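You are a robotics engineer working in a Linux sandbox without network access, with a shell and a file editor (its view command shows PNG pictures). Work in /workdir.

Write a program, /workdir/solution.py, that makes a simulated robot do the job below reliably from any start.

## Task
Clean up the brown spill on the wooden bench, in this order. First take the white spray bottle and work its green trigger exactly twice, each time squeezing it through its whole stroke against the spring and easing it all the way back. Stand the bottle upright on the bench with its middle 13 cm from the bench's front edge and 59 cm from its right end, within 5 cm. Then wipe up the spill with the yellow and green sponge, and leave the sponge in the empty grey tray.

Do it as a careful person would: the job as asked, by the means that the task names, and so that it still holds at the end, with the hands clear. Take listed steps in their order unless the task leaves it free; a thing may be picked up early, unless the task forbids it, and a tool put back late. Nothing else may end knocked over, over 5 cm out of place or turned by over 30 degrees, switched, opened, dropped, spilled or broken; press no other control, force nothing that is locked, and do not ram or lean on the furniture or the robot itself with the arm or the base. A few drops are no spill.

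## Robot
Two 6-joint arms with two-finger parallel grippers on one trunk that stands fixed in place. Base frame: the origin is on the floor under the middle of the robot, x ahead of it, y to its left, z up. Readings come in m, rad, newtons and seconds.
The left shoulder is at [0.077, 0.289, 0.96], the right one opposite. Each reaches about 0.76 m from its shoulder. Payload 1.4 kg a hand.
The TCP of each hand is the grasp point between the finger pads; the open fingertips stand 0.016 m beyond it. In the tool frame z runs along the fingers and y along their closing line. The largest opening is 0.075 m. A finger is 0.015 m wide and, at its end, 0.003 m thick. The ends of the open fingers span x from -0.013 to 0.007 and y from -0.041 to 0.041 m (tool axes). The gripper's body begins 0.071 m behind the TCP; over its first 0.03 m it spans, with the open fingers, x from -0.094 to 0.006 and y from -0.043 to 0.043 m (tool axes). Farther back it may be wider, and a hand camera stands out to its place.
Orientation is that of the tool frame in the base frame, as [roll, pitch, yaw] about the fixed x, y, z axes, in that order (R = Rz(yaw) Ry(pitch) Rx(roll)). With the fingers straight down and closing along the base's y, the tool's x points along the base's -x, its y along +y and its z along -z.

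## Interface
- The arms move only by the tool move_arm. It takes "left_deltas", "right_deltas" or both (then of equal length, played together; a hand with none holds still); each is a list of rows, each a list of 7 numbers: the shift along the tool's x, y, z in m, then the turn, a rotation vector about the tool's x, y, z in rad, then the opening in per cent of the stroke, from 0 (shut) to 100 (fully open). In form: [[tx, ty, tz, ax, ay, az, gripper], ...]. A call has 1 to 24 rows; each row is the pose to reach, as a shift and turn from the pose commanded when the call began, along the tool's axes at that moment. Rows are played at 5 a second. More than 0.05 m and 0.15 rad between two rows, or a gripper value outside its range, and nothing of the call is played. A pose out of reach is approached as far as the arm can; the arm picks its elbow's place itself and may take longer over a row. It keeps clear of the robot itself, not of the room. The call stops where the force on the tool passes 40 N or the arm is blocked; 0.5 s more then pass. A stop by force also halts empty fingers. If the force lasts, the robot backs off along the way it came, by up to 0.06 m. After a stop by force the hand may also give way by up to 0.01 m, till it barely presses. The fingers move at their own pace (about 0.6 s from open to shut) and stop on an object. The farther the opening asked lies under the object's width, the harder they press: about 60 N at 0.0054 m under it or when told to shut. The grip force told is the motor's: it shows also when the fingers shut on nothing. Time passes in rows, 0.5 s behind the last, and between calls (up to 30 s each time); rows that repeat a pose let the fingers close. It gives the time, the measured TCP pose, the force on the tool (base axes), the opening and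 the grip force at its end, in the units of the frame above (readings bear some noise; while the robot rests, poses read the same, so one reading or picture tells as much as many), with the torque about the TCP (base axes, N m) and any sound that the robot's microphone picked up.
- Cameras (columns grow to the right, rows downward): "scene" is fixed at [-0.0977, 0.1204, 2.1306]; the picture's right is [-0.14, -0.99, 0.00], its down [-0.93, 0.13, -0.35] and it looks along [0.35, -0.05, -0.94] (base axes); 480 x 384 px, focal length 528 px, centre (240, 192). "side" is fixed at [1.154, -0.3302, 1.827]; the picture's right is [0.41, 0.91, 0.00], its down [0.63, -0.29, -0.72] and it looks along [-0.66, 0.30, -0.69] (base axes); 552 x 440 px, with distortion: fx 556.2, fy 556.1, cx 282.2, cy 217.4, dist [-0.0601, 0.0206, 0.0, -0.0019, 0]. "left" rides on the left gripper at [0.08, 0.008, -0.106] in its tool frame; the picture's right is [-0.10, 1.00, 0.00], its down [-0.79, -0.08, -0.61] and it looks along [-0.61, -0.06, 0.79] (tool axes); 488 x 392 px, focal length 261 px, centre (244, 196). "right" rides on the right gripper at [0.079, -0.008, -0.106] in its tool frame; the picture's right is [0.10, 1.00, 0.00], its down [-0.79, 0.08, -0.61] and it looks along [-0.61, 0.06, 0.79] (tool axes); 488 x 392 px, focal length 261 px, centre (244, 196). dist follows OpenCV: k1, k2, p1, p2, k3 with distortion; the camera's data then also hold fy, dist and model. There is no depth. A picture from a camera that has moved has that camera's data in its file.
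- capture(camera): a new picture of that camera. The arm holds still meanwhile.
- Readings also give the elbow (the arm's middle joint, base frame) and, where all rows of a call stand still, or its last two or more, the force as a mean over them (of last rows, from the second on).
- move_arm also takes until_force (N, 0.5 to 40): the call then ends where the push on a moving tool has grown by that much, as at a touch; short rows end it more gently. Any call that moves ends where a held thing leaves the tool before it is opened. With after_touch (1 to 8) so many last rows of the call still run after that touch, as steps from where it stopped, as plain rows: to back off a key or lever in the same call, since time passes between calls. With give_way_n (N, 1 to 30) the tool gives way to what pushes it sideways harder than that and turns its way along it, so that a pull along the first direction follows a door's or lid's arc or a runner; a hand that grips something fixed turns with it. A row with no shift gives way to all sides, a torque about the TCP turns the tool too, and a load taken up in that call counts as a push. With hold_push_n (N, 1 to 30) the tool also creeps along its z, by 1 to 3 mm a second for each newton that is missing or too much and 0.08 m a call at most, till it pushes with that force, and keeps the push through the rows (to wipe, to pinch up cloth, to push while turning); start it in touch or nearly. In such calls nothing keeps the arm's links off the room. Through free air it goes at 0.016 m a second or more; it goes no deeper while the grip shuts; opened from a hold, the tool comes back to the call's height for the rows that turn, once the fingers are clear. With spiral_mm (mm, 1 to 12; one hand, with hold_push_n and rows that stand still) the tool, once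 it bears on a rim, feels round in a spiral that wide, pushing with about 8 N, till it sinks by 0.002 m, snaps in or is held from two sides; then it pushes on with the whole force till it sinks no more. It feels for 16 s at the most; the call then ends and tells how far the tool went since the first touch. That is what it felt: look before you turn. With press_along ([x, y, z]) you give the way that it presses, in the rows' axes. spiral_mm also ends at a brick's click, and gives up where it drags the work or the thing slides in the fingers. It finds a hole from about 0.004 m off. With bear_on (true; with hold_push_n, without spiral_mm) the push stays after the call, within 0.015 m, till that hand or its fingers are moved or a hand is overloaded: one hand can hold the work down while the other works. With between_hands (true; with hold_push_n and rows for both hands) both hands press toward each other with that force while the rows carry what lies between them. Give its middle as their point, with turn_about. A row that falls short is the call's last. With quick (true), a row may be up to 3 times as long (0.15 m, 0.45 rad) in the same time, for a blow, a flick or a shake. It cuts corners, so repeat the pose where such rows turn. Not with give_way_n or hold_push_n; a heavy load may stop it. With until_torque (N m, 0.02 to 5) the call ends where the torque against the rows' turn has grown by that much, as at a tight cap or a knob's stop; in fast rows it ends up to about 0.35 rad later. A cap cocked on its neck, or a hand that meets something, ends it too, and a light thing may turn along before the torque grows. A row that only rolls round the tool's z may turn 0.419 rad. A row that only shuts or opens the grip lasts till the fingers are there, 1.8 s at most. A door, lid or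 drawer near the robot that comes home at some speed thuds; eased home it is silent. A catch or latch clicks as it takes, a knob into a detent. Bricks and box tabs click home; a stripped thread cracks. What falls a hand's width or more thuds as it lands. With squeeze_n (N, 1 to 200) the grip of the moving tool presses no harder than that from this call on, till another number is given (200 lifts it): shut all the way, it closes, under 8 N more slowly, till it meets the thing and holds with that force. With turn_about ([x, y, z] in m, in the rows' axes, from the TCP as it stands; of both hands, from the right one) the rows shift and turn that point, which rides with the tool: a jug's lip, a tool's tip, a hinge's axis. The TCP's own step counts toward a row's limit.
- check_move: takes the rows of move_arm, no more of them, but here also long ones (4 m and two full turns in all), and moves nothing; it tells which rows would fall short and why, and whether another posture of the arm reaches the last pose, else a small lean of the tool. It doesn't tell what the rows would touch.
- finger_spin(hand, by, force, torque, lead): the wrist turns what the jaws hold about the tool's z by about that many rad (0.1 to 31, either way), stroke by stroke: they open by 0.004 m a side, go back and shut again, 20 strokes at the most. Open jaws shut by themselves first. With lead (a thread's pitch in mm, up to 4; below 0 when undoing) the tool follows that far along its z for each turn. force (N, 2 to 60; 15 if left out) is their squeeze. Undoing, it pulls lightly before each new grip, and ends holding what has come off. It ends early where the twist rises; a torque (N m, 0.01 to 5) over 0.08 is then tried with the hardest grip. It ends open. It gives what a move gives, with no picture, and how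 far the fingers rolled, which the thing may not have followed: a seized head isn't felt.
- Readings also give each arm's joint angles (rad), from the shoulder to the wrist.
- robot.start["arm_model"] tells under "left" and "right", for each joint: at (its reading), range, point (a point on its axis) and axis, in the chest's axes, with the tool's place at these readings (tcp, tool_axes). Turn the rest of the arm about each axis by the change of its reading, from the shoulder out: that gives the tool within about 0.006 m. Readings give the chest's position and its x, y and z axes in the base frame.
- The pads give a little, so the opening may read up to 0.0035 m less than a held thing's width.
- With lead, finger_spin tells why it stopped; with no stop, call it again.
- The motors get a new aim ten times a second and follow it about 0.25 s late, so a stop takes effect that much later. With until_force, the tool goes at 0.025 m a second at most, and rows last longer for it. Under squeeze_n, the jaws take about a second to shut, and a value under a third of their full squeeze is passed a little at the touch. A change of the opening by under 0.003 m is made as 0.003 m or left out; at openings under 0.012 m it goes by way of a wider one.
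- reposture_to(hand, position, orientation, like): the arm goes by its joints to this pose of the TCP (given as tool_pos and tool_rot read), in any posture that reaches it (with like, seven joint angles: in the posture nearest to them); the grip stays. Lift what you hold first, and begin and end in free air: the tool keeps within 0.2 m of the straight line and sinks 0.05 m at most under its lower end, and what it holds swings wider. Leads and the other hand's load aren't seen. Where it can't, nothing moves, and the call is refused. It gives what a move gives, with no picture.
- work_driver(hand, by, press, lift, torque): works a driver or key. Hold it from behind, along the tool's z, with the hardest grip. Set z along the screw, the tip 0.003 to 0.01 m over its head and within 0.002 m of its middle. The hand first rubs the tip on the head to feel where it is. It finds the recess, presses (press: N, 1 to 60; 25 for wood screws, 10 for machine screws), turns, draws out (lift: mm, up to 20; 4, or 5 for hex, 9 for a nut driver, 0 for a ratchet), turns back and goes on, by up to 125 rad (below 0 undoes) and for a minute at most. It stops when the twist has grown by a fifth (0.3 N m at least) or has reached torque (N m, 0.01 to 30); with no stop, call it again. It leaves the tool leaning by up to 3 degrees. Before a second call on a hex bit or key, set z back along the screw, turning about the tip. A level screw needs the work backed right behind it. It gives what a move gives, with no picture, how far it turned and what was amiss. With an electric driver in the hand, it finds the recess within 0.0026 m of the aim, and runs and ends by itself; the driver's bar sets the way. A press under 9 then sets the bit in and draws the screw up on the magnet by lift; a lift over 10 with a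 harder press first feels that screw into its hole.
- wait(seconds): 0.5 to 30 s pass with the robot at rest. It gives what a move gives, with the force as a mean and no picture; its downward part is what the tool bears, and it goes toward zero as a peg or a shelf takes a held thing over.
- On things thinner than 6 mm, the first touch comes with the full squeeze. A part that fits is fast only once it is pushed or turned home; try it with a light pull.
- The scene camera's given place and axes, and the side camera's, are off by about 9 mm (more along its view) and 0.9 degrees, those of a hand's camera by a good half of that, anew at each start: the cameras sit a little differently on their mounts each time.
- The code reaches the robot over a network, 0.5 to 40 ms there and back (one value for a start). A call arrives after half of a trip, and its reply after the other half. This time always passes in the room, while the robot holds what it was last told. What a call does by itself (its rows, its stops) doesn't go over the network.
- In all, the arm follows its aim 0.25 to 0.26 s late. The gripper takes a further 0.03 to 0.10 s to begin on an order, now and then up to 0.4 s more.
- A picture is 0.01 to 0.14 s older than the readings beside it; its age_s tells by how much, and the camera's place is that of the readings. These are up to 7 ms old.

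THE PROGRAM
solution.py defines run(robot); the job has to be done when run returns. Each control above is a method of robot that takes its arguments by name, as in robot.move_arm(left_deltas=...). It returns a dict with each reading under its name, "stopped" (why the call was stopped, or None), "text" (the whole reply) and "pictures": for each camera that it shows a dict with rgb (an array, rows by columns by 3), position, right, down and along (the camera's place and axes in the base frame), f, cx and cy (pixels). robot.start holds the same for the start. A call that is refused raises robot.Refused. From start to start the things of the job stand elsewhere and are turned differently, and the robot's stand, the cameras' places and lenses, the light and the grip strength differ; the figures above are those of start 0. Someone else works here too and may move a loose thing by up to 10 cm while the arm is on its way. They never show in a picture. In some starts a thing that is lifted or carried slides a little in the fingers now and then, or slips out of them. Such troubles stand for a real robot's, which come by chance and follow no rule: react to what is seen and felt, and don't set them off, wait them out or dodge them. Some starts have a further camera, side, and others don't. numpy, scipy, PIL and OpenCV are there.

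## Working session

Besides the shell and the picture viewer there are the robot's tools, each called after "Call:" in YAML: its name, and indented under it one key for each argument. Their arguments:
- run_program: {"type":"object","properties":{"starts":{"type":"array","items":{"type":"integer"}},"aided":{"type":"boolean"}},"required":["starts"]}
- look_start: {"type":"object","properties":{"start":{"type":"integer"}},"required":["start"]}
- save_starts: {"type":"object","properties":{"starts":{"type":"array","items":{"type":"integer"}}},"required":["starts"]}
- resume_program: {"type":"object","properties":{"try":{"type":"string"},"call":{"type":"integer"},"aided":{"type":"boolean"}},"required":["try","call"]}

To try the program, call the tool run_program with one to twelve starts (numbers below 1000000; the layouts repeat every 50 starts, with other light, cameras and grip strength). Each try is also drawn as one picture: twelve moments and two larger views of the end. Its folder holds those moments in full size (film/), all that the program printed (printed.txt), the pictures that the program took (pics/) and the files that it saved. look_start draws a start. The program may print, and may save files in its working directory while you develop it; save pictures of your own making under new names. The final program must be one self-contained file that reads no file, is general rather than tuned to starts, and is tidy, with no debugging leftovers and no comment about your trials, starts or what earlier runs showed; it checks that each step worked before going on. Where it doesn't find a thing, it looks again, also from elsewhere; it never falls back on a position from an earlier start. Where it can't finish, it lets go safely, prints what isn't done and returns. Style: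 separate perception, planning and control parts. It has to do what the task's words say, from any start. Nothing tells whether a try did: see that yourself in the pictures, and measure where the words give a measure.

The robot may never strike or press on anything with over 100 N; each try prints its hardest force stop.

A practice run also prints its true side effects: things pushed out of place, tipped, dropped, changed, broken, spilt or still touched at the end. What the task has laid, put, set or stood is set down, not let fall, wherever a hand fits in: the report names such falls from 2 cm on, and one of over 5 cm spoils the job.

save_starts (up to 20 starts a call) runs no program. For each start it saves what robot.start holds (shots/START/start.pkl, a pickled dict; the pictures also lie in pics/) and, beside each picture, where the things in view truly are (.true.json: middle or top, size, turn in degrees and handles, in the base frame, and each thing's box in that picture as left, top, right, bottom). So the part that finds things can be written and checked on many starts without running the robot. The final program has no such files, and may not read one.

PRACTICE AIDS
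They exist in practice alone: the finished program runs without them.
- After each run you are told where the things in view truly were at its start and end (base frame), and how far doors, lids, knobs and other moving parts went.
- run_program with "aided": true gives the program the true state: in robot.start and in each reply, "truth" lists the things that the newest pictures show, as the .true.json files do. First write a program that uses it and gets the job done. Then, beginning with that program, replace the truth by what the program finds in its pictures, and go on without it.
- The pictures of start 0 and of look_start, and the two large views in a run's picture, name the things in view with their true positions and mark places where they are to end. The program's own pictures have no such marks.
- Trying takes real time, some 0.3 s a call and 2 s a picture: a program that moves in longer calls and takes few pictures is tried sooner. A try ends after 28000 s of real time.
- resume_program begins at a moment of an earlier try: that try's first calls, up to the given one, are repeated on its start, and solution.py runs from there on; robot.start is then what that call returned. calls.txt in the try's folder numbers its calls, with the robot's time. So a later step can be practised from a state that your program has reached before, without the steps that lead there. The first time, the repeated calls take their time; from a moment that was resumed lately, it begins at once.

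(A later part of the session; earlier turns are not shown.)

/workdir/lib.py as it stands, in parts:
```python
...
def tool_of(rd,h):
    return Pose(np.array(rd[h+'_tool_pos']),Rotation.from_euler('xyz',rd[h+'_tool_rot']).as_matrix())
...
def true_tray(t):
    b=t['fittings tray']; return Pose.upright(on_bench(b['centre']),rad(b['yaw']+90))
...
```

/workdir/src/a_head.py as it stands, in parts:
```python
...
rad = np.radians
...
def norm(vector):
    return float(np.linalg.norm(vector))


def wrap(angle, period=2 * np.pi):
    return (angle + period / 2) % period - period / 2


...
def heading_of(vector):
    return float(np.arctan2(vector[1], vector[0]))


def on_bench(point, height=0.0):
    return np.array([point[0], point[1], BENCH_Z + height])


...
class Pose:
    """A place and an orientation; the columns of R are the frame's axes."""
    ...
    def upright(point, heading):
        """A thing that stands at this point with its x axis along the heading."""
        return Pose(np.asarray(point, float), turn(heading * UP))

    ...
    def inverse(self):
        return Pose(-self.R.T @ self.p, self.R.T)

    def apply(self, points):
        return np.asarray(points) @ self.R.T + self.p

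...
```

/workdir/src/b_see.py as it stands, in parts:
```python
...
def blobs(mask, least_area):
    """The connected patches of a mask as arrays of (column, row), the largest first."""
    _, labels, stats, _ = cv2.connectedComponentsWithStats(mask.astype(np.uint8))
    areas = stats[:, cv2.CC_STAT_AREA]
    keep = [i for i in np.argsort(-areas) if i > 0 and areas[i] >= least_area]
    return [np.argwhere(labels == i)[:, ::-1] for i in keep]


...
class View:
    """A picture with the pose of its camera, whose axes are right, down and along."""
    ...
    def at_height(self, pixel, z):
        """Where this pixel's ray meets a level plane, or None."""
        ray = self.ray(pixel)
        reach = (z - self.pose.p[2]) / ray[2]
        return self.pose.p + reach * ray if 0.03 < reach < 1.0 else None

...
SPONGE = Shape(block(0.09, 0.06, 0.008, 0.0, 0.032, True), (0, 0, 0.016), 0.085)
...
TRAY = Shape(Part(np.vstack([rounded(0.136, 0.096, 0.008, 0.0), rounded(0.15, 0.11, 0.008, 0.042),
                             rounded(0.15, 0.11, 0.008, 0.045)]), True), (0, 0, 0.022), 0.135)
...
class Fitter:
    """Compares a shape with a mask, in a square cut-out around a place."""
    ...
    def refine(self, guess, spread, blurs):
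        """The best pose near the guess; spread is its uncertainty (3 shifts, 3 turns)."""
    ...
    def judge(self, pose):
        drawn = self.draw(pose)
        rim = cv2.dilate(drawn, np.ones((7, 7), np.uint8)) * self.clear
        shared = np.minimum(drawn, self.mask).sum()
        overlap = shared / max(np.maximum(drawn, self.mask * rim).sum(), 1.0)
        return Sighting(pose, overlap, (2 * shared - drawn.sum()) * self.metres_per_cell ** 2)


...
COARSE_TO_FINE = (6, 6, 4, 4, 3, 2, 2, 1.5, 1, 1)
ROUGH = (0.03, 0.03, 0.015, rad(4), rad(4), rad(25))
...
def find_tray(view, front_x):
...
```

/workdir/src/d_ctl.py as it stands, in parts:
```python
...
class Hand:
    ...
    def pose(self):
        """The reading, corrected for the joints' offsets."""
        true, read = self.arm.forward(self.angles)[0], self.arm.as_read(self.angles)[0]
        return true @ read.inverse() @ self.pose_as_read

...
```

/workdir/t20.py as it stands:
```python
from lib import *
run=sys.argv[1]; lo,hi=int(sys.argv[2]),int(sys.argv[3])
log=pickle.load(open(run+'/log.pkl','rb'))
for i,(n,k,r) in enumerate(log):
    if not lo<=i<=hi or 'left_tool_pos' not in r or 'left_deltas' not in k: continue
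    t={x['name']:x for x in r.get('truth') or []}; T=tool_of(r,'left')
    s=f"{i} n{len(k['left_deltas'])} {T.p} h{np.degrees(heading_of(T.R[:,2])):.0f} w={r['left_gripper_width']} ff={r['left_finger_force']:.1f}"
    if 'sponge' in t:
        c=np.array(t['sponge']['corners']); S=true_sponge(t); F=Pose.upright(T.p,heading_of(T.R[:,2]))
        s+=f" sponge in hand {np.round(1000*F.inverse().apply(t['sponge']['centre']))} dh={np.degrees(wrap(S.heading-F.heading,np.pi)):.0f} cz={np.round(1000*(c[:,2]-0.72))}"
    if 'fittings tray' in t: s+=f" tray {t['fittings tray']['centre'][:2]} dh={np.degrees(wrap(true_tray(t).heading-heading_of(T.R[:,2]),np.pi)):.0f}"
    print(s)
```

View /workdir/runs/027_start40/film.png

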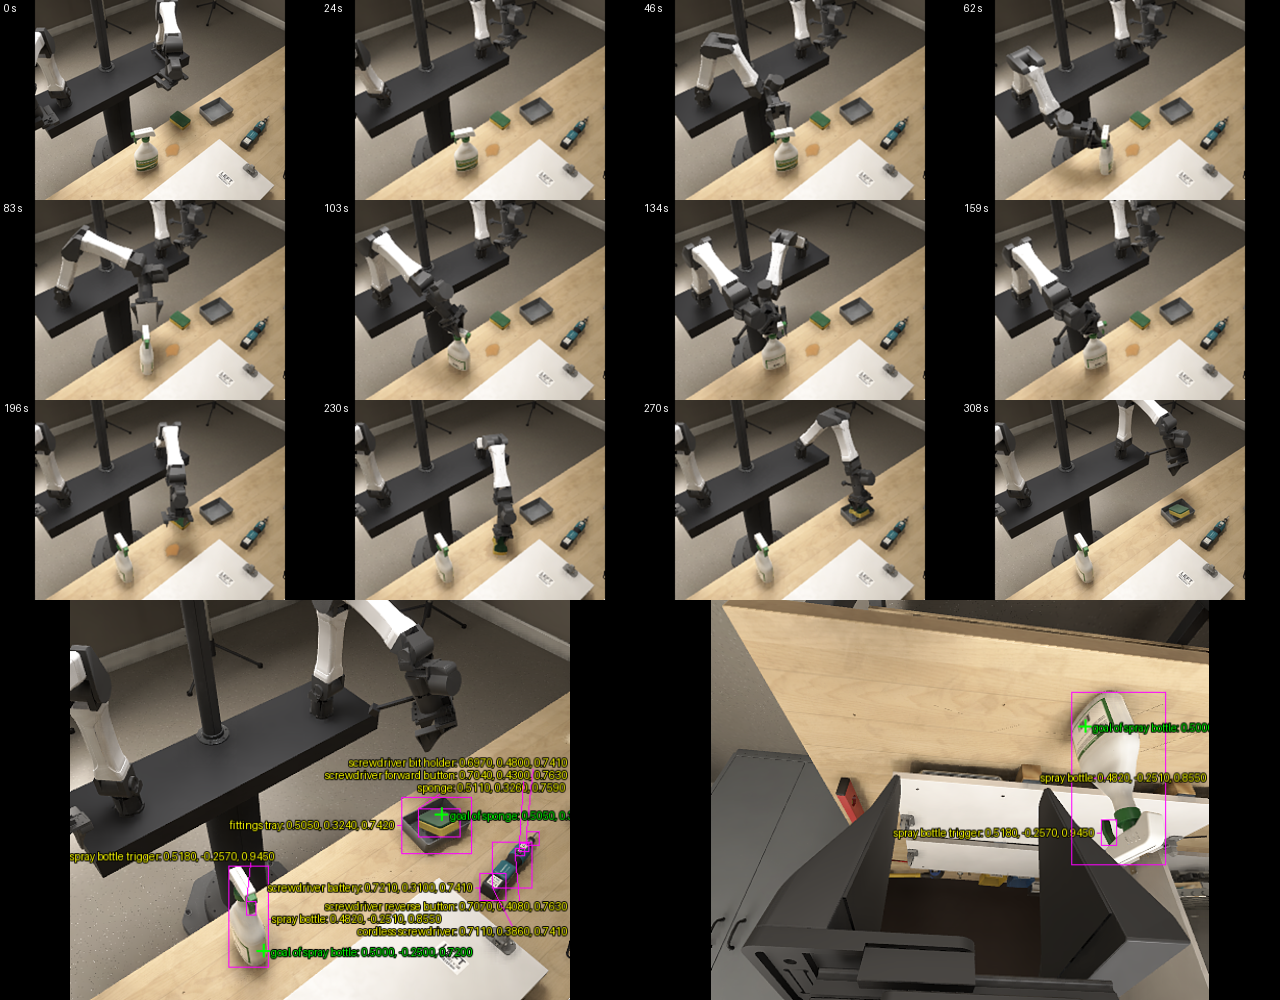

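```bash
cd /workdir && python t20.py runs/027_start40 108 150; python nv.py runs/027_start40 v/a.png 4 0.7 138 165; echo; python t20.py runs/027_start35 125 140;  python nv.py runs/027_start35 v/b.png 4 0.7 125 165
```

```text
108 n10 [0.3518 0.2253 0.9578] h-15 w=0.0746 ff=0.0 sponge in hand [  85.  -69. -222.] dh=21 cz=[ 3.  3. 17.  3.] tray [0.493, 0.325] dh=-82
110 n7 [0.3624 0.1612 0.8818] h-24 w=0.0746 ff=0.1 sponge in hand [  60.    0. -146.] dh=31 cz=[ 3.  3. 17.  3.] tray [0.493, 0.325] dh=-73
112 n12 [0.3663 0.1276 0.8308] h2 w=0.0746 ff=0.0 sponge in hand [ 51.   7. -95.] dh=4 cz=[ 3.  3. 17.  3.] tray [0.493, 0.325] dh=81
114 n3 [0.3779 0.1258 0.7968] h3 w=0.0746 ff=0.0 sponge in hand [ 40.   9. -61.] dh=3 cz=[ 3.  3. 17.  3.] tray [0.493, 0.325] dh=80
115 n2 [0.3819 0.1233 0.7951] h3 w=0.0746 ff=0.1 sponge in hand [ 36.  12. -59.] dh=4 cz=[ 3.  3. 17.  3.] tray [0.493, 0.325] dh=80
117 n5 [0.3997 0.1272 0.7604] h3 w=0.0746 ff=0.0 sponge in hand [ 18.   9. -24.] dh=3 cz=[ 3.  3. 17.  3.] tray [0.493, 0.325] dh=80
118 n3 [0.4017 0.1259 0.7615] h3 w=0.0374 ff=6.0 sponge in hand [ 17.   8. -24.] dh=4 cz=[29.  4.  5.  6.] tray [0.493, 0.325] dh=80
119 n3 [0.3977 0.1291 0.7781] h4 w=0.0325 ff=6.4 sponge in hand [ 17.   8. -29.] dh=3 cz=[16. 17. 19. 19.] tray [0.493, 0.325] dh=79
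120 n18 [0.5328 0.0537 0.7946] h-33 w=0.0325 ff=6.1 sponge in hand [ 13.   6. -30.] dh=-0 cz=[33. 33. 34. 32.] tray [0.493, 0.325] dh=-64
121 n6 [0.5244 0.0574 0.7623] h-34 w=0.0325 ff=6.6 sponge in hand [ 12.   6. -25.] dh=-0 cz=[4. 6. 8. 4.] tray [0.493, 0.325] dh=-63
122 n8 [ 0.4693 -0.0307  0.761 ] h-28 w=0.0325 ff=7.5 sponge in hand [ 15.  20. -24.] dh=-1 cz=[10.  9. 28. 28.] tray [0.493, 0.325] dh=-69
123 n8 [0.5168 0.0397 0.7608] h-40 w=0.0325 ff=7.2 sponge in hand [ 13.   2. -24.] dh=4 cz=[28. 28. 10.  9.] tray [0.493, 0.325] dh=-57
124 n8 [ 0.4811 -0.0433  0.7621] h-29 w=0.0325 ff=7.3 sponge in hand [ 14.  20. -25.] dh=-1 cz=[ 9. 10. 17. 28.] tray [0.493, 0.325] dh=-68
125 n8 [0.5325 0.0278 0.7608] h-40 w=0.0325 ff=7.2 sponge in hand [ 12.   2. -24.] dh=4 cz=[28. 28. 11.  9.] tray [0.493, 0.325] dh=-57
126 n8 [ 0.4987 -0.0536  0.7624] h-29 w=0.0325 ff=6.8 sponge in hand [ 14.  20. -25.] dh=-1 cz=[ 9. 10.  3. 28.] tray [0.493, 0.325] dh=-68
127 n8 [0.5508 0.0182 0.761 ] h-40 w=0.0325 ff=7.3 sponge in hand [ 12.   2. -24.] dh=4 cz=[28. 28. 10.  8.] tray [0.493, 0.325] dh=-57
128 n8 [ 0.5006 -0.0579  0.7623] h-29 w=0.0325 ff=7.4 sponge in hand [ 14.  19. -25.] dh=-1 cz=[ 9.  9. 17. 28.] tray [0.493, 0.325] dh=-68
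129 n8 [0.5381 0.0222 0.7605] h-41 w=0.0325 ff=7.1 sponge in hand [ 13.   2. -23.] dh=4 cz=[28. 27. 10.  9.] tray [0.493, 0.325] dh=-56
130 n8 [ 0.4747 -0.0367  0.7612] h-29 w=0.0325 ff=7.7 sponge in hand [ 15.  21. -24.] dh=-2 cz=[10.  9. 27. 28.] tray [0.493, 0.325] dh=-68
131 n8 [0.5322 0.0306 0.7611] h-40 w=0.0325 ff=7.0 sponge in hand [ 12.   1. -24.] dh=3 cz=[28. 28. 11.  9.] tray [0.493, 0.325] dh=-57
132 n5 [0.5431 0.0422 0.7755] h-36 w=0.0325 ff=6.4 sponge in hand [ 11.   5. -31.] dh=0 cz=[10. 13. 16. 11.] tray [0.493, 0.325] dh=-61
133 n9 [0.4761 0.1132 0.7829] h-25 w=0.0325 ff=5.7 sponge in hand [ 13.   5. -31.] dh=1 cz=[19. 22. 24. 19.] tray [0.493, 0.325] dh=-72
137 n6 [0.4811 0.1718 0.8201] h-19 w=0.0325 ff=6.1 sponge in hand [ 14.   3. -30.] dh=1 cz=[57. 59. 60. 57.] tray [0.493, 0.325] dh=-78
138 n12 [0.4824 0.3279 0.8206] h-5 w=0.0325 ff=6.3 sponge in hand [ 14.  -4. -30.] dh=-0 cz=[58. 60. 62. 58.] tray [0.493, 0.325] dh=88
139 n2 [0.4889 0.3298 0.8256] h-4 w=0.0325 ff=6.2 sponge in hand [ 14.  -4. -30.] dh=-0 cz=[64. 64. 66. 64.] tray [0.493, 0.325] dh=87
141 n3 [0.4885 0.3308 0.8255] h-6 w=0.0325 ff=6.5 sponge in hand [ 15.  -3. -29.] dh=-1 cz=[64. 64. 66. 64.] tray [0.493, 0.325] dh=89
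142 n9 [0.4936 0.3312 0.7769] h-6 w=0.0325 ff=7.1 sponge in hand [ 17.  -3. -20.] dh=2 cz=[49. 34. 35. 49.] tray [0.501, 0.324] dh=89
143 n2 [0.4929 0.3307 0.7753] h-6 w=0.0325 ff=7.0 sponge in hand [ 18.  -3. -19.] dh=2 cz=[49. 34. 34. 49.] tray [0.501, 0.324] dh=89
144 n15 [0.4961 0.3311 0.7781] h-6 w=0.0749 ff=0.0 sponge in hand [ 15.  -3. -19.] dh=-1 cz=[48. 30. 30. 48.] tray [0.505, 0.324] dh=89
146 n7 [0.484  0.3299 0.8223] h-7 w=0.0749 ff=0.1 sponge in hand [ 27.  -1. -63.] dh=0 cz=[48. 30. 30. 48.] tray [0.505, 0.324] dh=-90
147 n4 [0.4829 0.3282 0.898 ] h-7 w=0.0749 ff=0.1 sponge in hand [  28.    1. -139.] dh=1 cz=[48. 30. 30. 48.] tray [0.505, 0.324] dh=-90
148 n9 [0.3463 0.3195 0.9554] h3 w=0.0749 ff=0.1 sponge in hand [ 165.   -3. -196.] dh=-10 cz=[48. 30. 30. 48.] tray [0.505, 0.324] dh=80
150 n9 [0.3481 0.2202 0.9559] h-15 w=0.0749 ff=0.1 sponge in hand [ 130.  145. -197.] dh=8 cz=[48. 30. 30. 48.] tray [0.505, 0.324] dh=-82
140 track_tray [0.494 0.329 0.74 ] h=83 lean=0.1 o=0.99 e=138.7 err [ 1.  4. -2.]
149 find_sponge None
151 find_sponge None
153 find_sponge None
155 find_sponge None
157 find_sponge None
159 find_sponge None
161 find_sponge None
163 find_sponge None
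165 find_sponge None

126 n13 [0.5202 0.2605 0.8105] h-9 w=0.032 ff=6.2 sponge in hand [ 13.  -1. -23.] dh=3 cz=[54. 57. 57. 54.] tray [0.57, 0.413] dh=-66
127 n14 [0.5634 0.4139 0.8219] h11 w=0.032 ff=6.6 sponge in hand [ 13.  -3. -23.] dh=3 cz=[67. 67. 68. 68.] tray [0.57, 0.413] dh=-86
128 n2 [0.5642 0.4145 0.82  ] h11 w=0.032 ff=6.4 sponge in hand [ 13.  -4. -23.] dh=4 cz=[65. 65. 66. 66.] tray [0.57, 0.413] dh=-86
130 n2 [0.5639 0.4141 0.8204] h11 w=0.032 ff=6.6 sponge in hand [ 13.  -3. -23.] dh=3 cz=[65. 64. 66. 66.] tray [0.57, 0.413] dh=-86
131 n9 [0.5711 0.417  0.7726] h11 w=0.0323 ff=6.5 sponge in hand [ 16.  -3. -15.] dh=6 cz=[48. 49. 36. 36.] tray [0.579, 0.415] dh=-86
132 n2 [0.5694 0.4173 0.7703] h11 w=0.0323 ff=7.0 sponge in hand [ 16.  -4. -14.] dh=6 cz=[47. 48. 34. 34.] tray [0.579, 0.415] dh=-86
133 n15 [0.5644 0.4157 0.7627] h11 w=0.075 ff=0.1 sponge in hand [ 16.  -3. -23.] dh=4 cz=[21.  7.  7.  7.] tray [0.579, 0.416] dh=-86
135 n7 [0.5603 0.4153 0.8113] h11 w=0.075 ff=0.1 sponge in hand [ 20.  -3. -71.] dh=5 cz=[33.  7. 33. 33.] tray [0.579, 0.416] dh=-86
136 n4 [0.5613 0.4149 0.893 ] h11 w=0.075 ff=0.1 sponge in hand [  20.   -3. -153.] dh=5 cz=[33.  7. 33. 33.] tray [0.579, 0.416] dh=-86
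137 n10 [0.3515 0.3763 0.9583] h11 w=0.075 ff=0.1 sponge in hand [ 233.   -4. -218.] dh=5 cz=[33.  7. 33. 33.] tray [0.579, 0.416] dh=-86
139 n11 [0.5793 0.4237 0.8557] h8 w=0.075 ff=0.1 sponge in hand [   1.   -8. -116.] dh=7 cz=[33.  7. 33. 33.] tray [0.579, 0.416] dh=-83
129 track_tray [0.571 0.415 0.741] h=-75 lean=0.1 o=0.99 e=139.2 err [ 1.  2. -1.]
138 find_sponge [0.634 0.431 0.72 ] h=25 lean=9.0 o=0.83 e=35.8 err [ 53.  15. -20.]
140 find_sponge None
142 find_sponge [0.579 0.419 0.745] h=16 lean=0.2 o=0.96 e=68.7 err [-2.  3.  5.]
144 find_sponge [0.652 0.429 0.705] h=-76 lean=0.8 o=0.84 e=37.6 err [ 71.  13. -35.]
146 find_sponge None
148 find_sponge [0.577 0.42  0.746] h=16 lean=0.3 o=0.99 e=64.2 err [-4.  4.  6.]
150 find_sponge [0.65  0.428 0.707] h=-75 lean=0.9 o=0.83 e=35.8 err [ 69.  12. -33.]
152 find_sponge None
154 find_sponge [0.577 0.419 0.746] h=15 lean=0.3 o=0.98 e=62.9 err [-4.  3.  6.]
```

View /workdir/v/a.png

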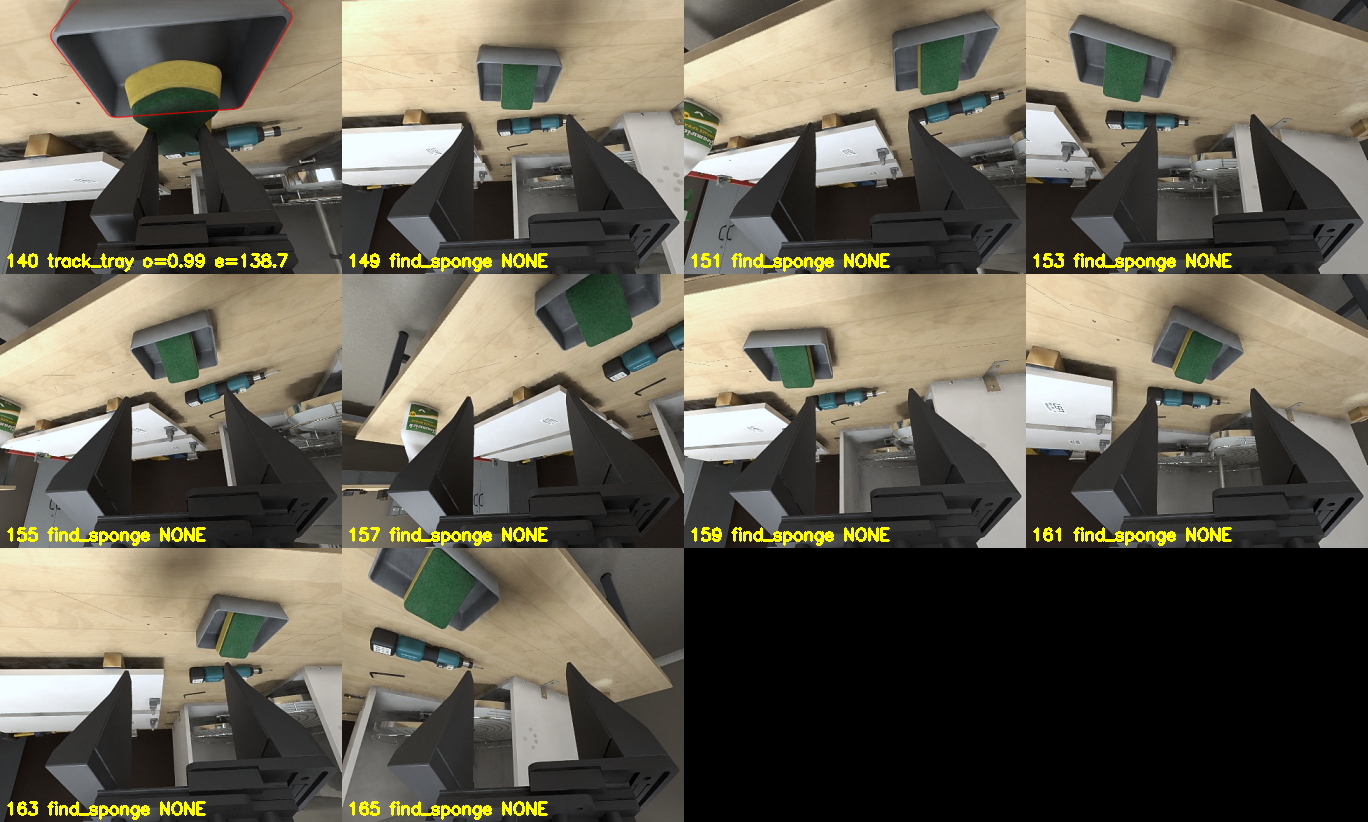

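View /workdir/v/b.png

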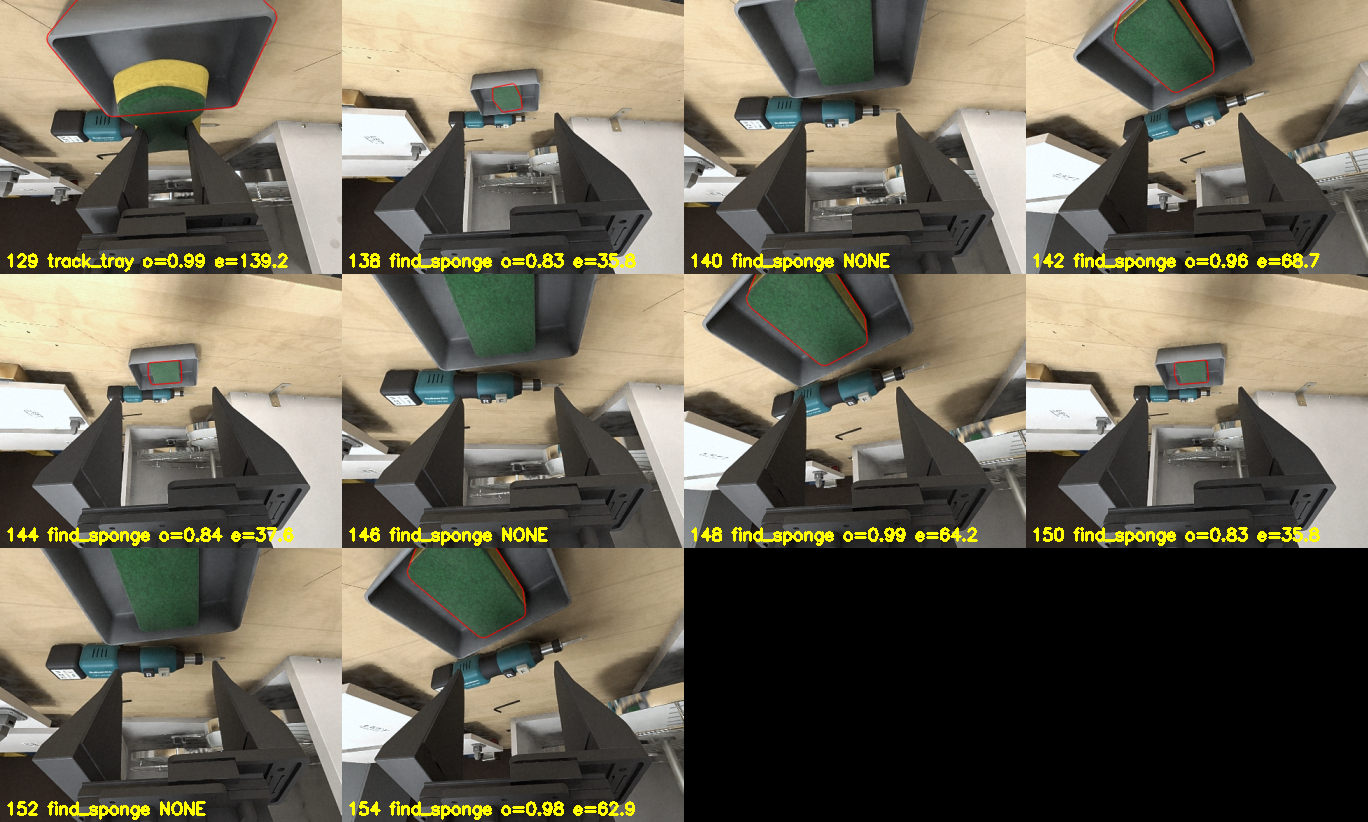

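```bash
cd /workdir && cat > t23.py <<'EOF'
from lib import *
for run in sys.argv[1:]:
    try: notes=pickle.load(open(run+'/notes.pkl','rb')); log=pickle.load(open(run+'/log.pkl','rb'))
    except Exception: continue
    ws=[i for i,(n,k,r) in enumerate(log) if n=='wait' or (n=='move_arm' and 'left_deltas' in k and log[i-1][2].get('left_finger_force',0)>3 and r['left_finger_force']<1 and r['left_tool_pos'][2]<0.8)]
    if not ws: continue
    w=ws[0]
    s=run[5:]
    for j in (w-3,w-2,w-1,w):
        r=log[j][2]; t={x['name']:x for x in r.get('truth') or []}
        if 'sponge' not in t or 'fittings tray' not in t or 'left_tool_pos' not in r: s+=' --'; continue
        T=tool_of(r,'left'); h=heading_of(T.R[:,2])
        if j==w-3: tr0=np.array(t['fittings tray']['centre']); s+=f' r={norm((tr0-(0.077,0.289,0))[:2]):.2f} h={np.degrees(h):.0f} dip={np.degrees(-np.arcsin(T.R[2,2])):.0f} cross={abs(np.degrees(wrap(true_tray(t).heading-h,np.pi))):.0f}'
        F=Pose.upright(on_bench(tr0),h)
        s+=f" | {np.round(1000*F.inverse().apply(t['sponge']['centre']))}"
    s+=f" tray moved {np.round(1000*F.inverse().apply(t['fittings tray']['centre']))[:2]}"
    print(s)
EOF
python t23.py runs/02[2367]_*
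```

```text
022_start0 r=0.34 h=-28 dip=57 cross=3 | [ 3. -1. 76.] | [ 5.  4. 22.] | [ 5.  4. 22.] | [ 4.  2. 20.] tray moved [0. 0.]
022_start10 r=0.43 h=32 dip=60 cross=0 | [ 3. -1. 78.] | [ 5. -1. 22.] | [ 5. -1. 22.] | [ 3. -1. 20.] tray moved [0. 0.]
022_start12 r=0.36 h=-66 dip=59 cross=0 | [-7. -9. 76.] | [-7. -5. 23.] | [-7. -5. 22.] | [-6. -7. 20.] tray moved [0. 0.]
022_start13 r=0.42 h=-12 dip=57 cross=2 | [11.  1. 77.] | [13.  2. 23.] | [13.  2. 22.] | [11.  0. 20.] tray moved [0. 0.]
022_start14 r=0.41 h=55 dip=61 cross=1 | [ 3.  2. 77.] | [ 6. -0. 22.] | [ 6. -0. 22.] | [ 4.  1. 20.] tray moved [0. 0.]
022_start15 r=0.39 h=1 dip=58 cross=1 | [ 9. -1. 75.] | [11. -0. 22.] | [11. -0. 22.] | [ 8. -0. 20.] tray moved [0. 0.]
022_start16 r=0.40 h=49 dip=58 cross=5 | [ 7.  1. 76.] | [10. -2. 22.] | [10. -2. 22.] | [ 9. -1. 20.] tray moved [0. 0.]
022_start17 r=0.41 h=-5 dip=61 cross=89 | [ 4. -2. 78.] | [11. -0. 25.] | [ 9. -0. 23.] | [ 5. -1. 20.] tray moved [6. 1.]
022_start2 r=0.43 h=49 dip=64 cross=2 | [ 2.  1. 75.] | [ 5. -1. 22.] | [ 5. -1. 22.] | [ 3. -0. 20.] tray moved [0. 0.]
022_start6 r=0.55 h=61 dip=61 cross=2 | [ 5. -2. 76.] | [ 6. -2. 24.] | [ 7. -2. 21.] | [ 5. -1. 20.] tray moved [0. 0.]
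022_start7 r=0.30 h=-4 dip=61 cross=2 | [ 4. -1. 76.] | [ 9. -1. 22.] | [ 9. -1. 21.] | [ 8. -1. 20.] tray moved [0. 0.]
023_start18 r=0.49 h=31 dip=58 cross=3 | [ 6. -0. 78.] | [ 8. -1. 24.] | [ 8. -1. 23.] | [ 7. -1. 20.] tray moved [0. 0.]
023_start19 r=0.33 h=-28 dip=64 cross=1 | [ 1. -0. 81.] | [ 3.  1. 23.] | [ 1. -0. 21.] | [ 0. -2. 20.] tray moved [0. 0.]
023_start21 r=0.44 h=-19 dip=59 cross=89 | [ 3.  1. 74.] | [ 7.  2. 24.] | [ 6.  2. 22.] | [ 5.  2. 20.] tray moved [6. 1.]
023_start22 r=0.42 h=33 dip=62 cross=2 | [ 2. -1. 80.] | [ 5. -2. 23.] | [ 4. -1. 22.] | [ 1.  0. 20.] tray moved [0. 0.]
023_start23 r=0.34 h=-7 dip=59 cross=85 | [ 4.  0. 76.] | [10.  1. 23.] | [10.  1. 22.] | [ 8.  1. 20.] tray moved [9. 0.]
023_start24 r=0.48 h=55 dip=64 cross=6 | [ 5.  2. 76.] | [ 6.  1. 23.] | [ 6.  1. 22.] | [ 5.  2. 20.] tray moved [0. 0.]
023_start26 r=0.38 h=-48 dip=58 cross=7 | [-2. -6. 71.] | [ 0. -1. 22.] | [ 0. -1. 22.] | [-0. -5. 20.] tray moved [0. 0.]
023_start27 r=0.39 h=12 dip=62 cross=87 | [ 6.  2. 77.] | [14.  0. 28.] | [ 9.  1. 22.] | [ 7.  1. 20.] tray moved [9. 1.]
023_start28 r=0.50 h=-42 dip=60 cross=2 | [-1.  2. 77.] | [-0.  4. 22.] | [-0.  4. 21.] | [ 0.  4. 20.] tray moved [0. 0.]
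023_start6 r=0.55 h=61 dip=61 cross=2 | [ 6. -0. 75.] | [ 6. -1. 23.] | [ 6. -1. 21.] | [ 5.  3. 20.] tray moved [0. 0.]
026_start0 r=0.34 h=-29 dip=57 cross=2 | [ 1. -0. 77.] | [ 4.  3. 23.] | [ 3.  3. 23.] | [ 3.  1. 20.] tray moved [0. 0.]
026_start11 r=0.50 h=-88 dip=63 cross=8 | [ -1. -12.  71.] | [-2. -7. 21.] | [-2. -7. 21.] | [ -4. -12.  20.] tray moved [-1. -7.]
026_start20 r=0.42 h=9 dip=56 cross=2 | [ 7. -1. 73.] | [11. -1. 22.] | [10. -1. 22.] | [ 9. -0. 20.] tray moved [0. 0.]
026_start21 r=0.44 h=70 dip=62 cross=2 | [ 5. -1. 79.] | [ 6. -6. 23.] | [ 5. -5. 22.] | [ 5. -4. 20.] tray moved [0. 0.]
026_start25 r=0.50 h=2 dip=59 cross=0 | [ 6.  2. 77.] | [ 9.  2. 25.] | [ 9.  2. 23.] | [ 6.  1. 20.] tray moved [0. 0.]
026_start27 r=0.39 h=12 dip=62 cross=87 | [ 4.  0. 75.] | [10. -0. 24.] | [ 8.  0. 22.] | [ 4.  0. 20.] tray moved [6. 1.]
026_start29 r=0.45 h=56 dip=63 cross=4 | [ 2.  0. 81.] | [ 4. -1. 24.] | [ 4.  0. 22.] | [ 2.  1. 20.] tray moved [0. 0.]
026_start31 r=0.50 h=53 dip=61 cross=2 | [ 5. -1. 75.] | [ 9. -3. 22.] | [ 9. -3. 22.] | [ 9. -3. 20.] tray moved [0. 0.]
026_start33 r=0.36 h=-23 dip=60 cross=4 | [ 6.  1. 78.] | [ 8.  1. 22.] | [ 7.  1. 22.] | [ 6.  0. 20.] tray moved [0. 0.]
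026_start46 r=0.39 h=69 dip=62 cross=8 | [ 4.  3. 79.] | [ 7. -1. 23.] | [ 7. -1. 22.] | [ 5.  1. 20.] tray moved [0. 0.]
026_start5 r=0.45 h=66 dip=61 cross=3 | [ 7.  1. 79.] | [ 8.  0. 23.] | [ 8.  0. 22.] | [ 5.  2. 20.] tray moved [0. 0.]
026_start6 r=0.55 h=60 dip=61 cross=1 | [ 4. -0. 78.] | [ 4. -1. 24.] | [ 4. -1. 21.] | [ 4.  0. 20.] tray moved [0. 0.]
027_start29 r=0.45 h=56 dip=63 cross=4 | [ 4.  1. 80.] | [ 6. -1. 23.] | [ 6. -1. 22.] | [ 4.  1. 20.] tray moved [0. 0.]
027_start30 r=0.38 h=-32 dip=61 cross=4 | [-4. -1. 78.] | [-1.  3. 24.] | [-2.  1. 22.] | [-3.  1. 20.] tray moved [0. 0.]
027_start32 r=0.34 h=72 dip=61 cross=4 | [ 4.  0. 80.] | [ 6. -2. 23.] | [ 6. -1. 22.] | [ 5.  1. 20.] tray moved [0. 0.]
027_start34 r=0.38 h=14 dip=60 cross=3 | [ 8.  1. 73.] | [14.  1. 23.] | [14.  1. 22.] | [10.  1. 20.] tray moved [0. 0.]
027_start35 r=0.51 h=11 dip=59 cross=86 | [ 7. -1. 77.] | [17.  1. 38.] | [16. -0. 36.] | [11.  1. 20.] tray moved [9. 1.]
027_start36 r=0.44 h=-11 dip=62 cross=88 | [ 4. -1. 79.] | [ 4. -1. 23.] | [ 4. -1. 22.] | [ 2. -2. 20.] tray moved [ 2. -1.]
027_start37 r=0.48 h=-56 dip=60 cross=1 | [ 8.  1. 79.] | [ 8.  2. 23.] | [ 8.  2. 22.] | [ 7.  0. 20.] tray moved [0. 0.]
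027_start38 r=0.34 h=4 dip=61 cross=4 | [ 4.  1. 80.] | [ 4.  1. 22.] | [ 4.  1. 22.] | [ 3.  2. 20.] tray moved [0. 0.]
027_start39 r=0.48 h=7 dip=59 cross=90 | [ 8. -2. 75.] | [18. -2. 38.] | [17. -2. 37.] | [11. -0. 20.] tray moved [ 9. -1.]
027_start40 r=0.42 h=-6 dip=57 cross=89 | [10.  2. 76.] | [17.  3. 37.] | [17.  3. 36.] | [18.  3. 39.] tray moved [12.  0.]
027_start41 r=0.39 h=13 dip=61 cross=89 | [ 4. -1. 74.] | [ 5. -0. 22.] | [ 5. -0. 22.] | [ 4.  0. 20.] tray moved [3. 0.]
027_start42 r=0.45 h=96 dip=61 cross=6 | [ 4. -0. 83.] | [ 4. -2. 29.] | [ 4. -0. 26.] | [ 3.  2. 20.] tray moved [0. 0.]
```

```bash
cd /workdir && cat > t24.py <<'EOF'
from lib import *
def unview(v):
    V=View({'rgb':v[3],'f':v[5],'cx':v[6][0]+.5,'cy':v[6][1]+.5},Pose(v[1],v[2])); V.clear=v[4].astype(np.float32); return V
def raw(view, mask, shape, places):
    sightings = []
    for place in places:
        fitter = Fitter(view, mask, shape, on_bench(place, shape.centre[2]), size=70)
        for heading in (-60, 0, 60):
            guess = Pose.upright(on_bench(place), rad(heading))
            sightings.append(fitter.judge(fitter.refine(guess, ROUGH, (5, 5, 4, 3, 2, 2, 1))))
    rough = max(sightings, key=lambda found: found.overlap).pose
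    guesses = [Pose.upright(on_bench(rough.p), rough.heading + swing) for swing in rad([0, 90])]
    fitter = Fitter(view, mask, shape, guesses[0].apply(shape.centre))
    return max((fitter.judge(fitter.refine(guess, ROUGH, COARSE_TO_FINE)) for guess in guesses), key=lambda found: found.overlap)
for run in sys.argv[1:]:
    notes=pickle.load(open(run+'/notes.pkl','rb')); log=pickle.load(open(run+'/log.pkl','rb'))
    w=[i for i,(n,k,r) in enumerate(log) if n=='wait'][0]
    for i,n,a,o in notes:
        if i>w and n=='find_sponge':
            V=unview(a[0]); t={x['name']:x for x in log[i][2].get('truth') or []}
            b=blobs(V.foam*V.clear>0.5,150); c=np.array(t['sponge']['centre'])
            pl=min((V.at_height(x.mean(0),0.736) for x in b if V.at_height(x.mean(0),0.736) is not None),key=lambda p:norm(p-c))
            f=raw(V,V.foam,SPONGE,[pl]); P=f.pose
            tr=find_tray(V,a[1]); V2=unview(a[0]); V2.clear *= cv2.dilate(V2.foam, np.ones((9, 9), np.uint8)) < 0.5; tr2=find_tray(V2,a[1])
            print(run[5:],i,'err',np.round(1000*(P.apply(SPONGE.centre)-c)),'z %.3f lean %.0f h %.0f o %.2f'%(P.p[2]-0.72,np.degrees(P.lean),np.degrees(P.heading),f.overlap),
              'tray',tr and (round(tr.overlap,2),np.round(1000*(tr.pose.apply(TRAY.centre)-t['fittings tray']['centre']))),tr2 and (round(tr2.overlap,2),np.round(1000*(tr2.pose.apply(TRAY.centre)-t['fittings tray']['centre']))))
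EOF
python t24.py runs/027_*
```

```text
027_start29 162 err [-6. -2.  9.] z 0.013 lean 2 h 50 o 0.97 tray None None
027_start29 164 err [-3. -1.  9.] z 0.013 lean 1 h 51 o 0.97 tray None (np.float32(0.96), array([-2., -1.,  4.]))
027_start30 142 err [-5.  6. 10.] z 0.014 lean 0 h -36 o 0.97 tray None (np.float32(0.95), array([-3.,  6.,  3.]))
027_start30 144 err [-5.  6.  6.] z 0.010 lean 1 h -35 o 0.97 tray None (np.float32(0.95), array([-3.,  7., -0.]))
027_start32 159 err [13. -2. -7.] z -0.002 lean 6 h 68 o 0.91 tray None (np.float32(0.96), array([-1.,  1., -2.]))
027_start32 161 err [ 7. -1.  0.] z 0.004 lean 6 h 68 o 0.91 tray None (np.float32(0.95), array([-1.,  1., -2.]))
027_start34 143 err [-4.  3. 16.] z 0.020 lean 2 h 17 o 0.97 tray None (np.float32(0.97), array([4., 2., 3.]))
027_start34 145 err [-1.  2. 11.] z 0.015 lean 3 h 17 o 0.97 tray None (np.float32(0.96), array([ 5.,  1., -0.]))
027_start35 138 err [ 49.  14. -16.] z -0.012 lean 10 h 24 o 0.83 tray None (np.float32(0.94), array([1., 3., 3.]))
027_start35 140 err [-8. -1. 11.] z 0.015 lean 0 h 15 o 0.99 tray None None
027_start35 142 err [-2.  3.  4.] z 0.008 lean 1 h 17 o 0.96 tray None (np.float32(0.98), array([ 0.,  1., -2.]))
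027_start35 144 err [ 69.  13. -34.] z -0.030 lean 1 h -76 o 0.84 tray None (np.float32(0.94), array([2., 2., 2.]))
027_start35 146 err [-7. -1. 10.] z 0.014 lean 0 h 15 o 0.99 tray None None
027_start35 148 err [-3.  3.  6.] z 0.010 lean 0 h 15 o 0.98 tray None (np.float32(0.98), array([ 0.,  0., -1.]))
027_start35 150 err [ 71.  14. -35.] z -0.031 lean 1 h -76 o 0.83 tray None (np.float32(0.94), array([1., 1., 3.]))
027_start35 152 err [-7. -2. 10.] z 0.014 lean 0 h 15 o 0.99 tray None None
027_start35 154 err [-4.  3.  6.] z 0.010 lean 0 h 15 o 0.98 tray None (np.float32(0.98), array([ 0., -1., -2.]))
027_start36 121 err [12. -0.  3.] z 0.008 lean 15 h -11 o 0.87 tray None (np.float32(0.95), array([ 4.,  3., -7.]))
027_start36 123 err [ 32.   3. -13.] z -0.009 lean 10 h -14 o 0.89 tray None (np.float32(0.97), array([ 6.,  4., -4.]))
027_start36 125 err [11.  2.  8.] z 0.013 lean 11 h -12 o 0.90 tray None (np.float32(0.95), array([ 5.,  4., -0.]))
027_start37 139 err [ 26.   9. -14.] z -0.009 lean 8 h -53 o 0.87 tray (np.float32(0.76), array([194., 362.,   9.])) (np.float32(0.95), array([-0.,  1.,  0.]))
027_start37 141 err [ 4. -0.  4.] z 0.008 lean 2 h -55 o 0.95 tray None (np.float32(0.97), array([ 4., -2., -1.]))
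027_start38 144 err [-11.   3.  12.] z 0.016 lean 3 h -0 o 0.96 tray None None
027_start38 146 err [-8.  3.  9.] z 0.013 lean 3 h -0 o 0.97 tray (np.float32(0.82), array([286., 395.,  14.])) (np.float32(0.96), array([ 1.,  2., -4.]))
027_start39 137 err [ 46.   3. -17.] z -0.013 lean 9 h 16 o 0.85 tray None (np.float32(0.95), array([ 8.,  3., -2.]))
027_start39 139 err [-7.  1.  8.] z 0.012 lean 1 h 7 o 0.93 tray None (np.float32(0.98), array([ 3.,  0., -6.]))
027_start39 141 err [3. 3. 1.] z 0.005 lean 1 h 8 o 0.95 tray None (np.float32(0.97), array([ 3.,  1., -6.]))
027_start40 149 err [-4.  1. 23.] z 0.046 lean 2 h -6 o 0.95 tray None (np.float32(0.97), array([1., 4., 9.]))
027_start40 151 err [-1. -6. 19.] z 0.042 lean 5 h -3 o 0.94 tray None (np.float32(0.97), array([ 1., -4.,  8.]))
027_start40 153 err [-8. 12. 24.] z 0.047 lean 1 h -8 o 0.96 tray None (np.float32(0.97), array([ 2., 11.,  5.]))
027_start40 155 err [-2.  8. 18.] z 0.041 lean 3 h -10 o 0.95 tray None (np.float32(0.97), array([0., 7., 5.]))
027_start40 157 err [-6.  2. 21.] z 0.044 lean 3 h -7 o 0.97 tray None (np.float32(0.98), array([1., 1., 5.]))
027_start40 159 err [-2. 16. 14.] z 0.037 lean 4 h -12 o 0.94 tray None (np.float32(0.96), array([-0., 14.,  2.]))
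027_start40 161 err [ 0. -6. 16.] z 0.039 lean 6 h 0 o 0.93 tray None (np.float32(0.97), array([ 1., -2.,  7.]))
027_start40 163 err [  2. -12.  12.] z 0.035 lean 7 h 2 o 0.92 tray None (np.float32(0.96), array([ 2., -7.,  5.]))
027_start40 165 err [-5.  4. 18.] z 0.041 lean 4 h -4 o 0.96 tray None (np.float32(0.98), array([2., 7., 3.]))
027_start41 116 err [13.  6.  5.] z 0.009 lean 15 h 12 o 0.89 tray None (np.float32(0.97), array([-1.,  3.,  1.]))
027_start41 118 err [ 34.   8. -12.] z -0.008 lean 12 h 7 o 0.88 tray None (np.float32(0.97), array([ 2., -1.,  1.]))
027_start41 120 err [19.  7. -9.] z -0.005 lean 10 h 14 o 0.90 tray None (np.float32(0.97), array([-3.,  5., -1.]))
027_start41 122 err [7. 5. 6.] z 0.010 lean 10 h 12 o 0.91 tray None (np.float32(0.97), array([-1.,  2., -1.]))
027_start42 164 err [ 19.  -1. -10.] z -0.006 lean 11 h 87 o 0.87 tray None None
027_start42 166 err [ 8. -4.  5.] z 0.009 lean 8 h -88 o 0.91 tray None (np.float32(0.97), array([ 1., -3.,  1.]))
```

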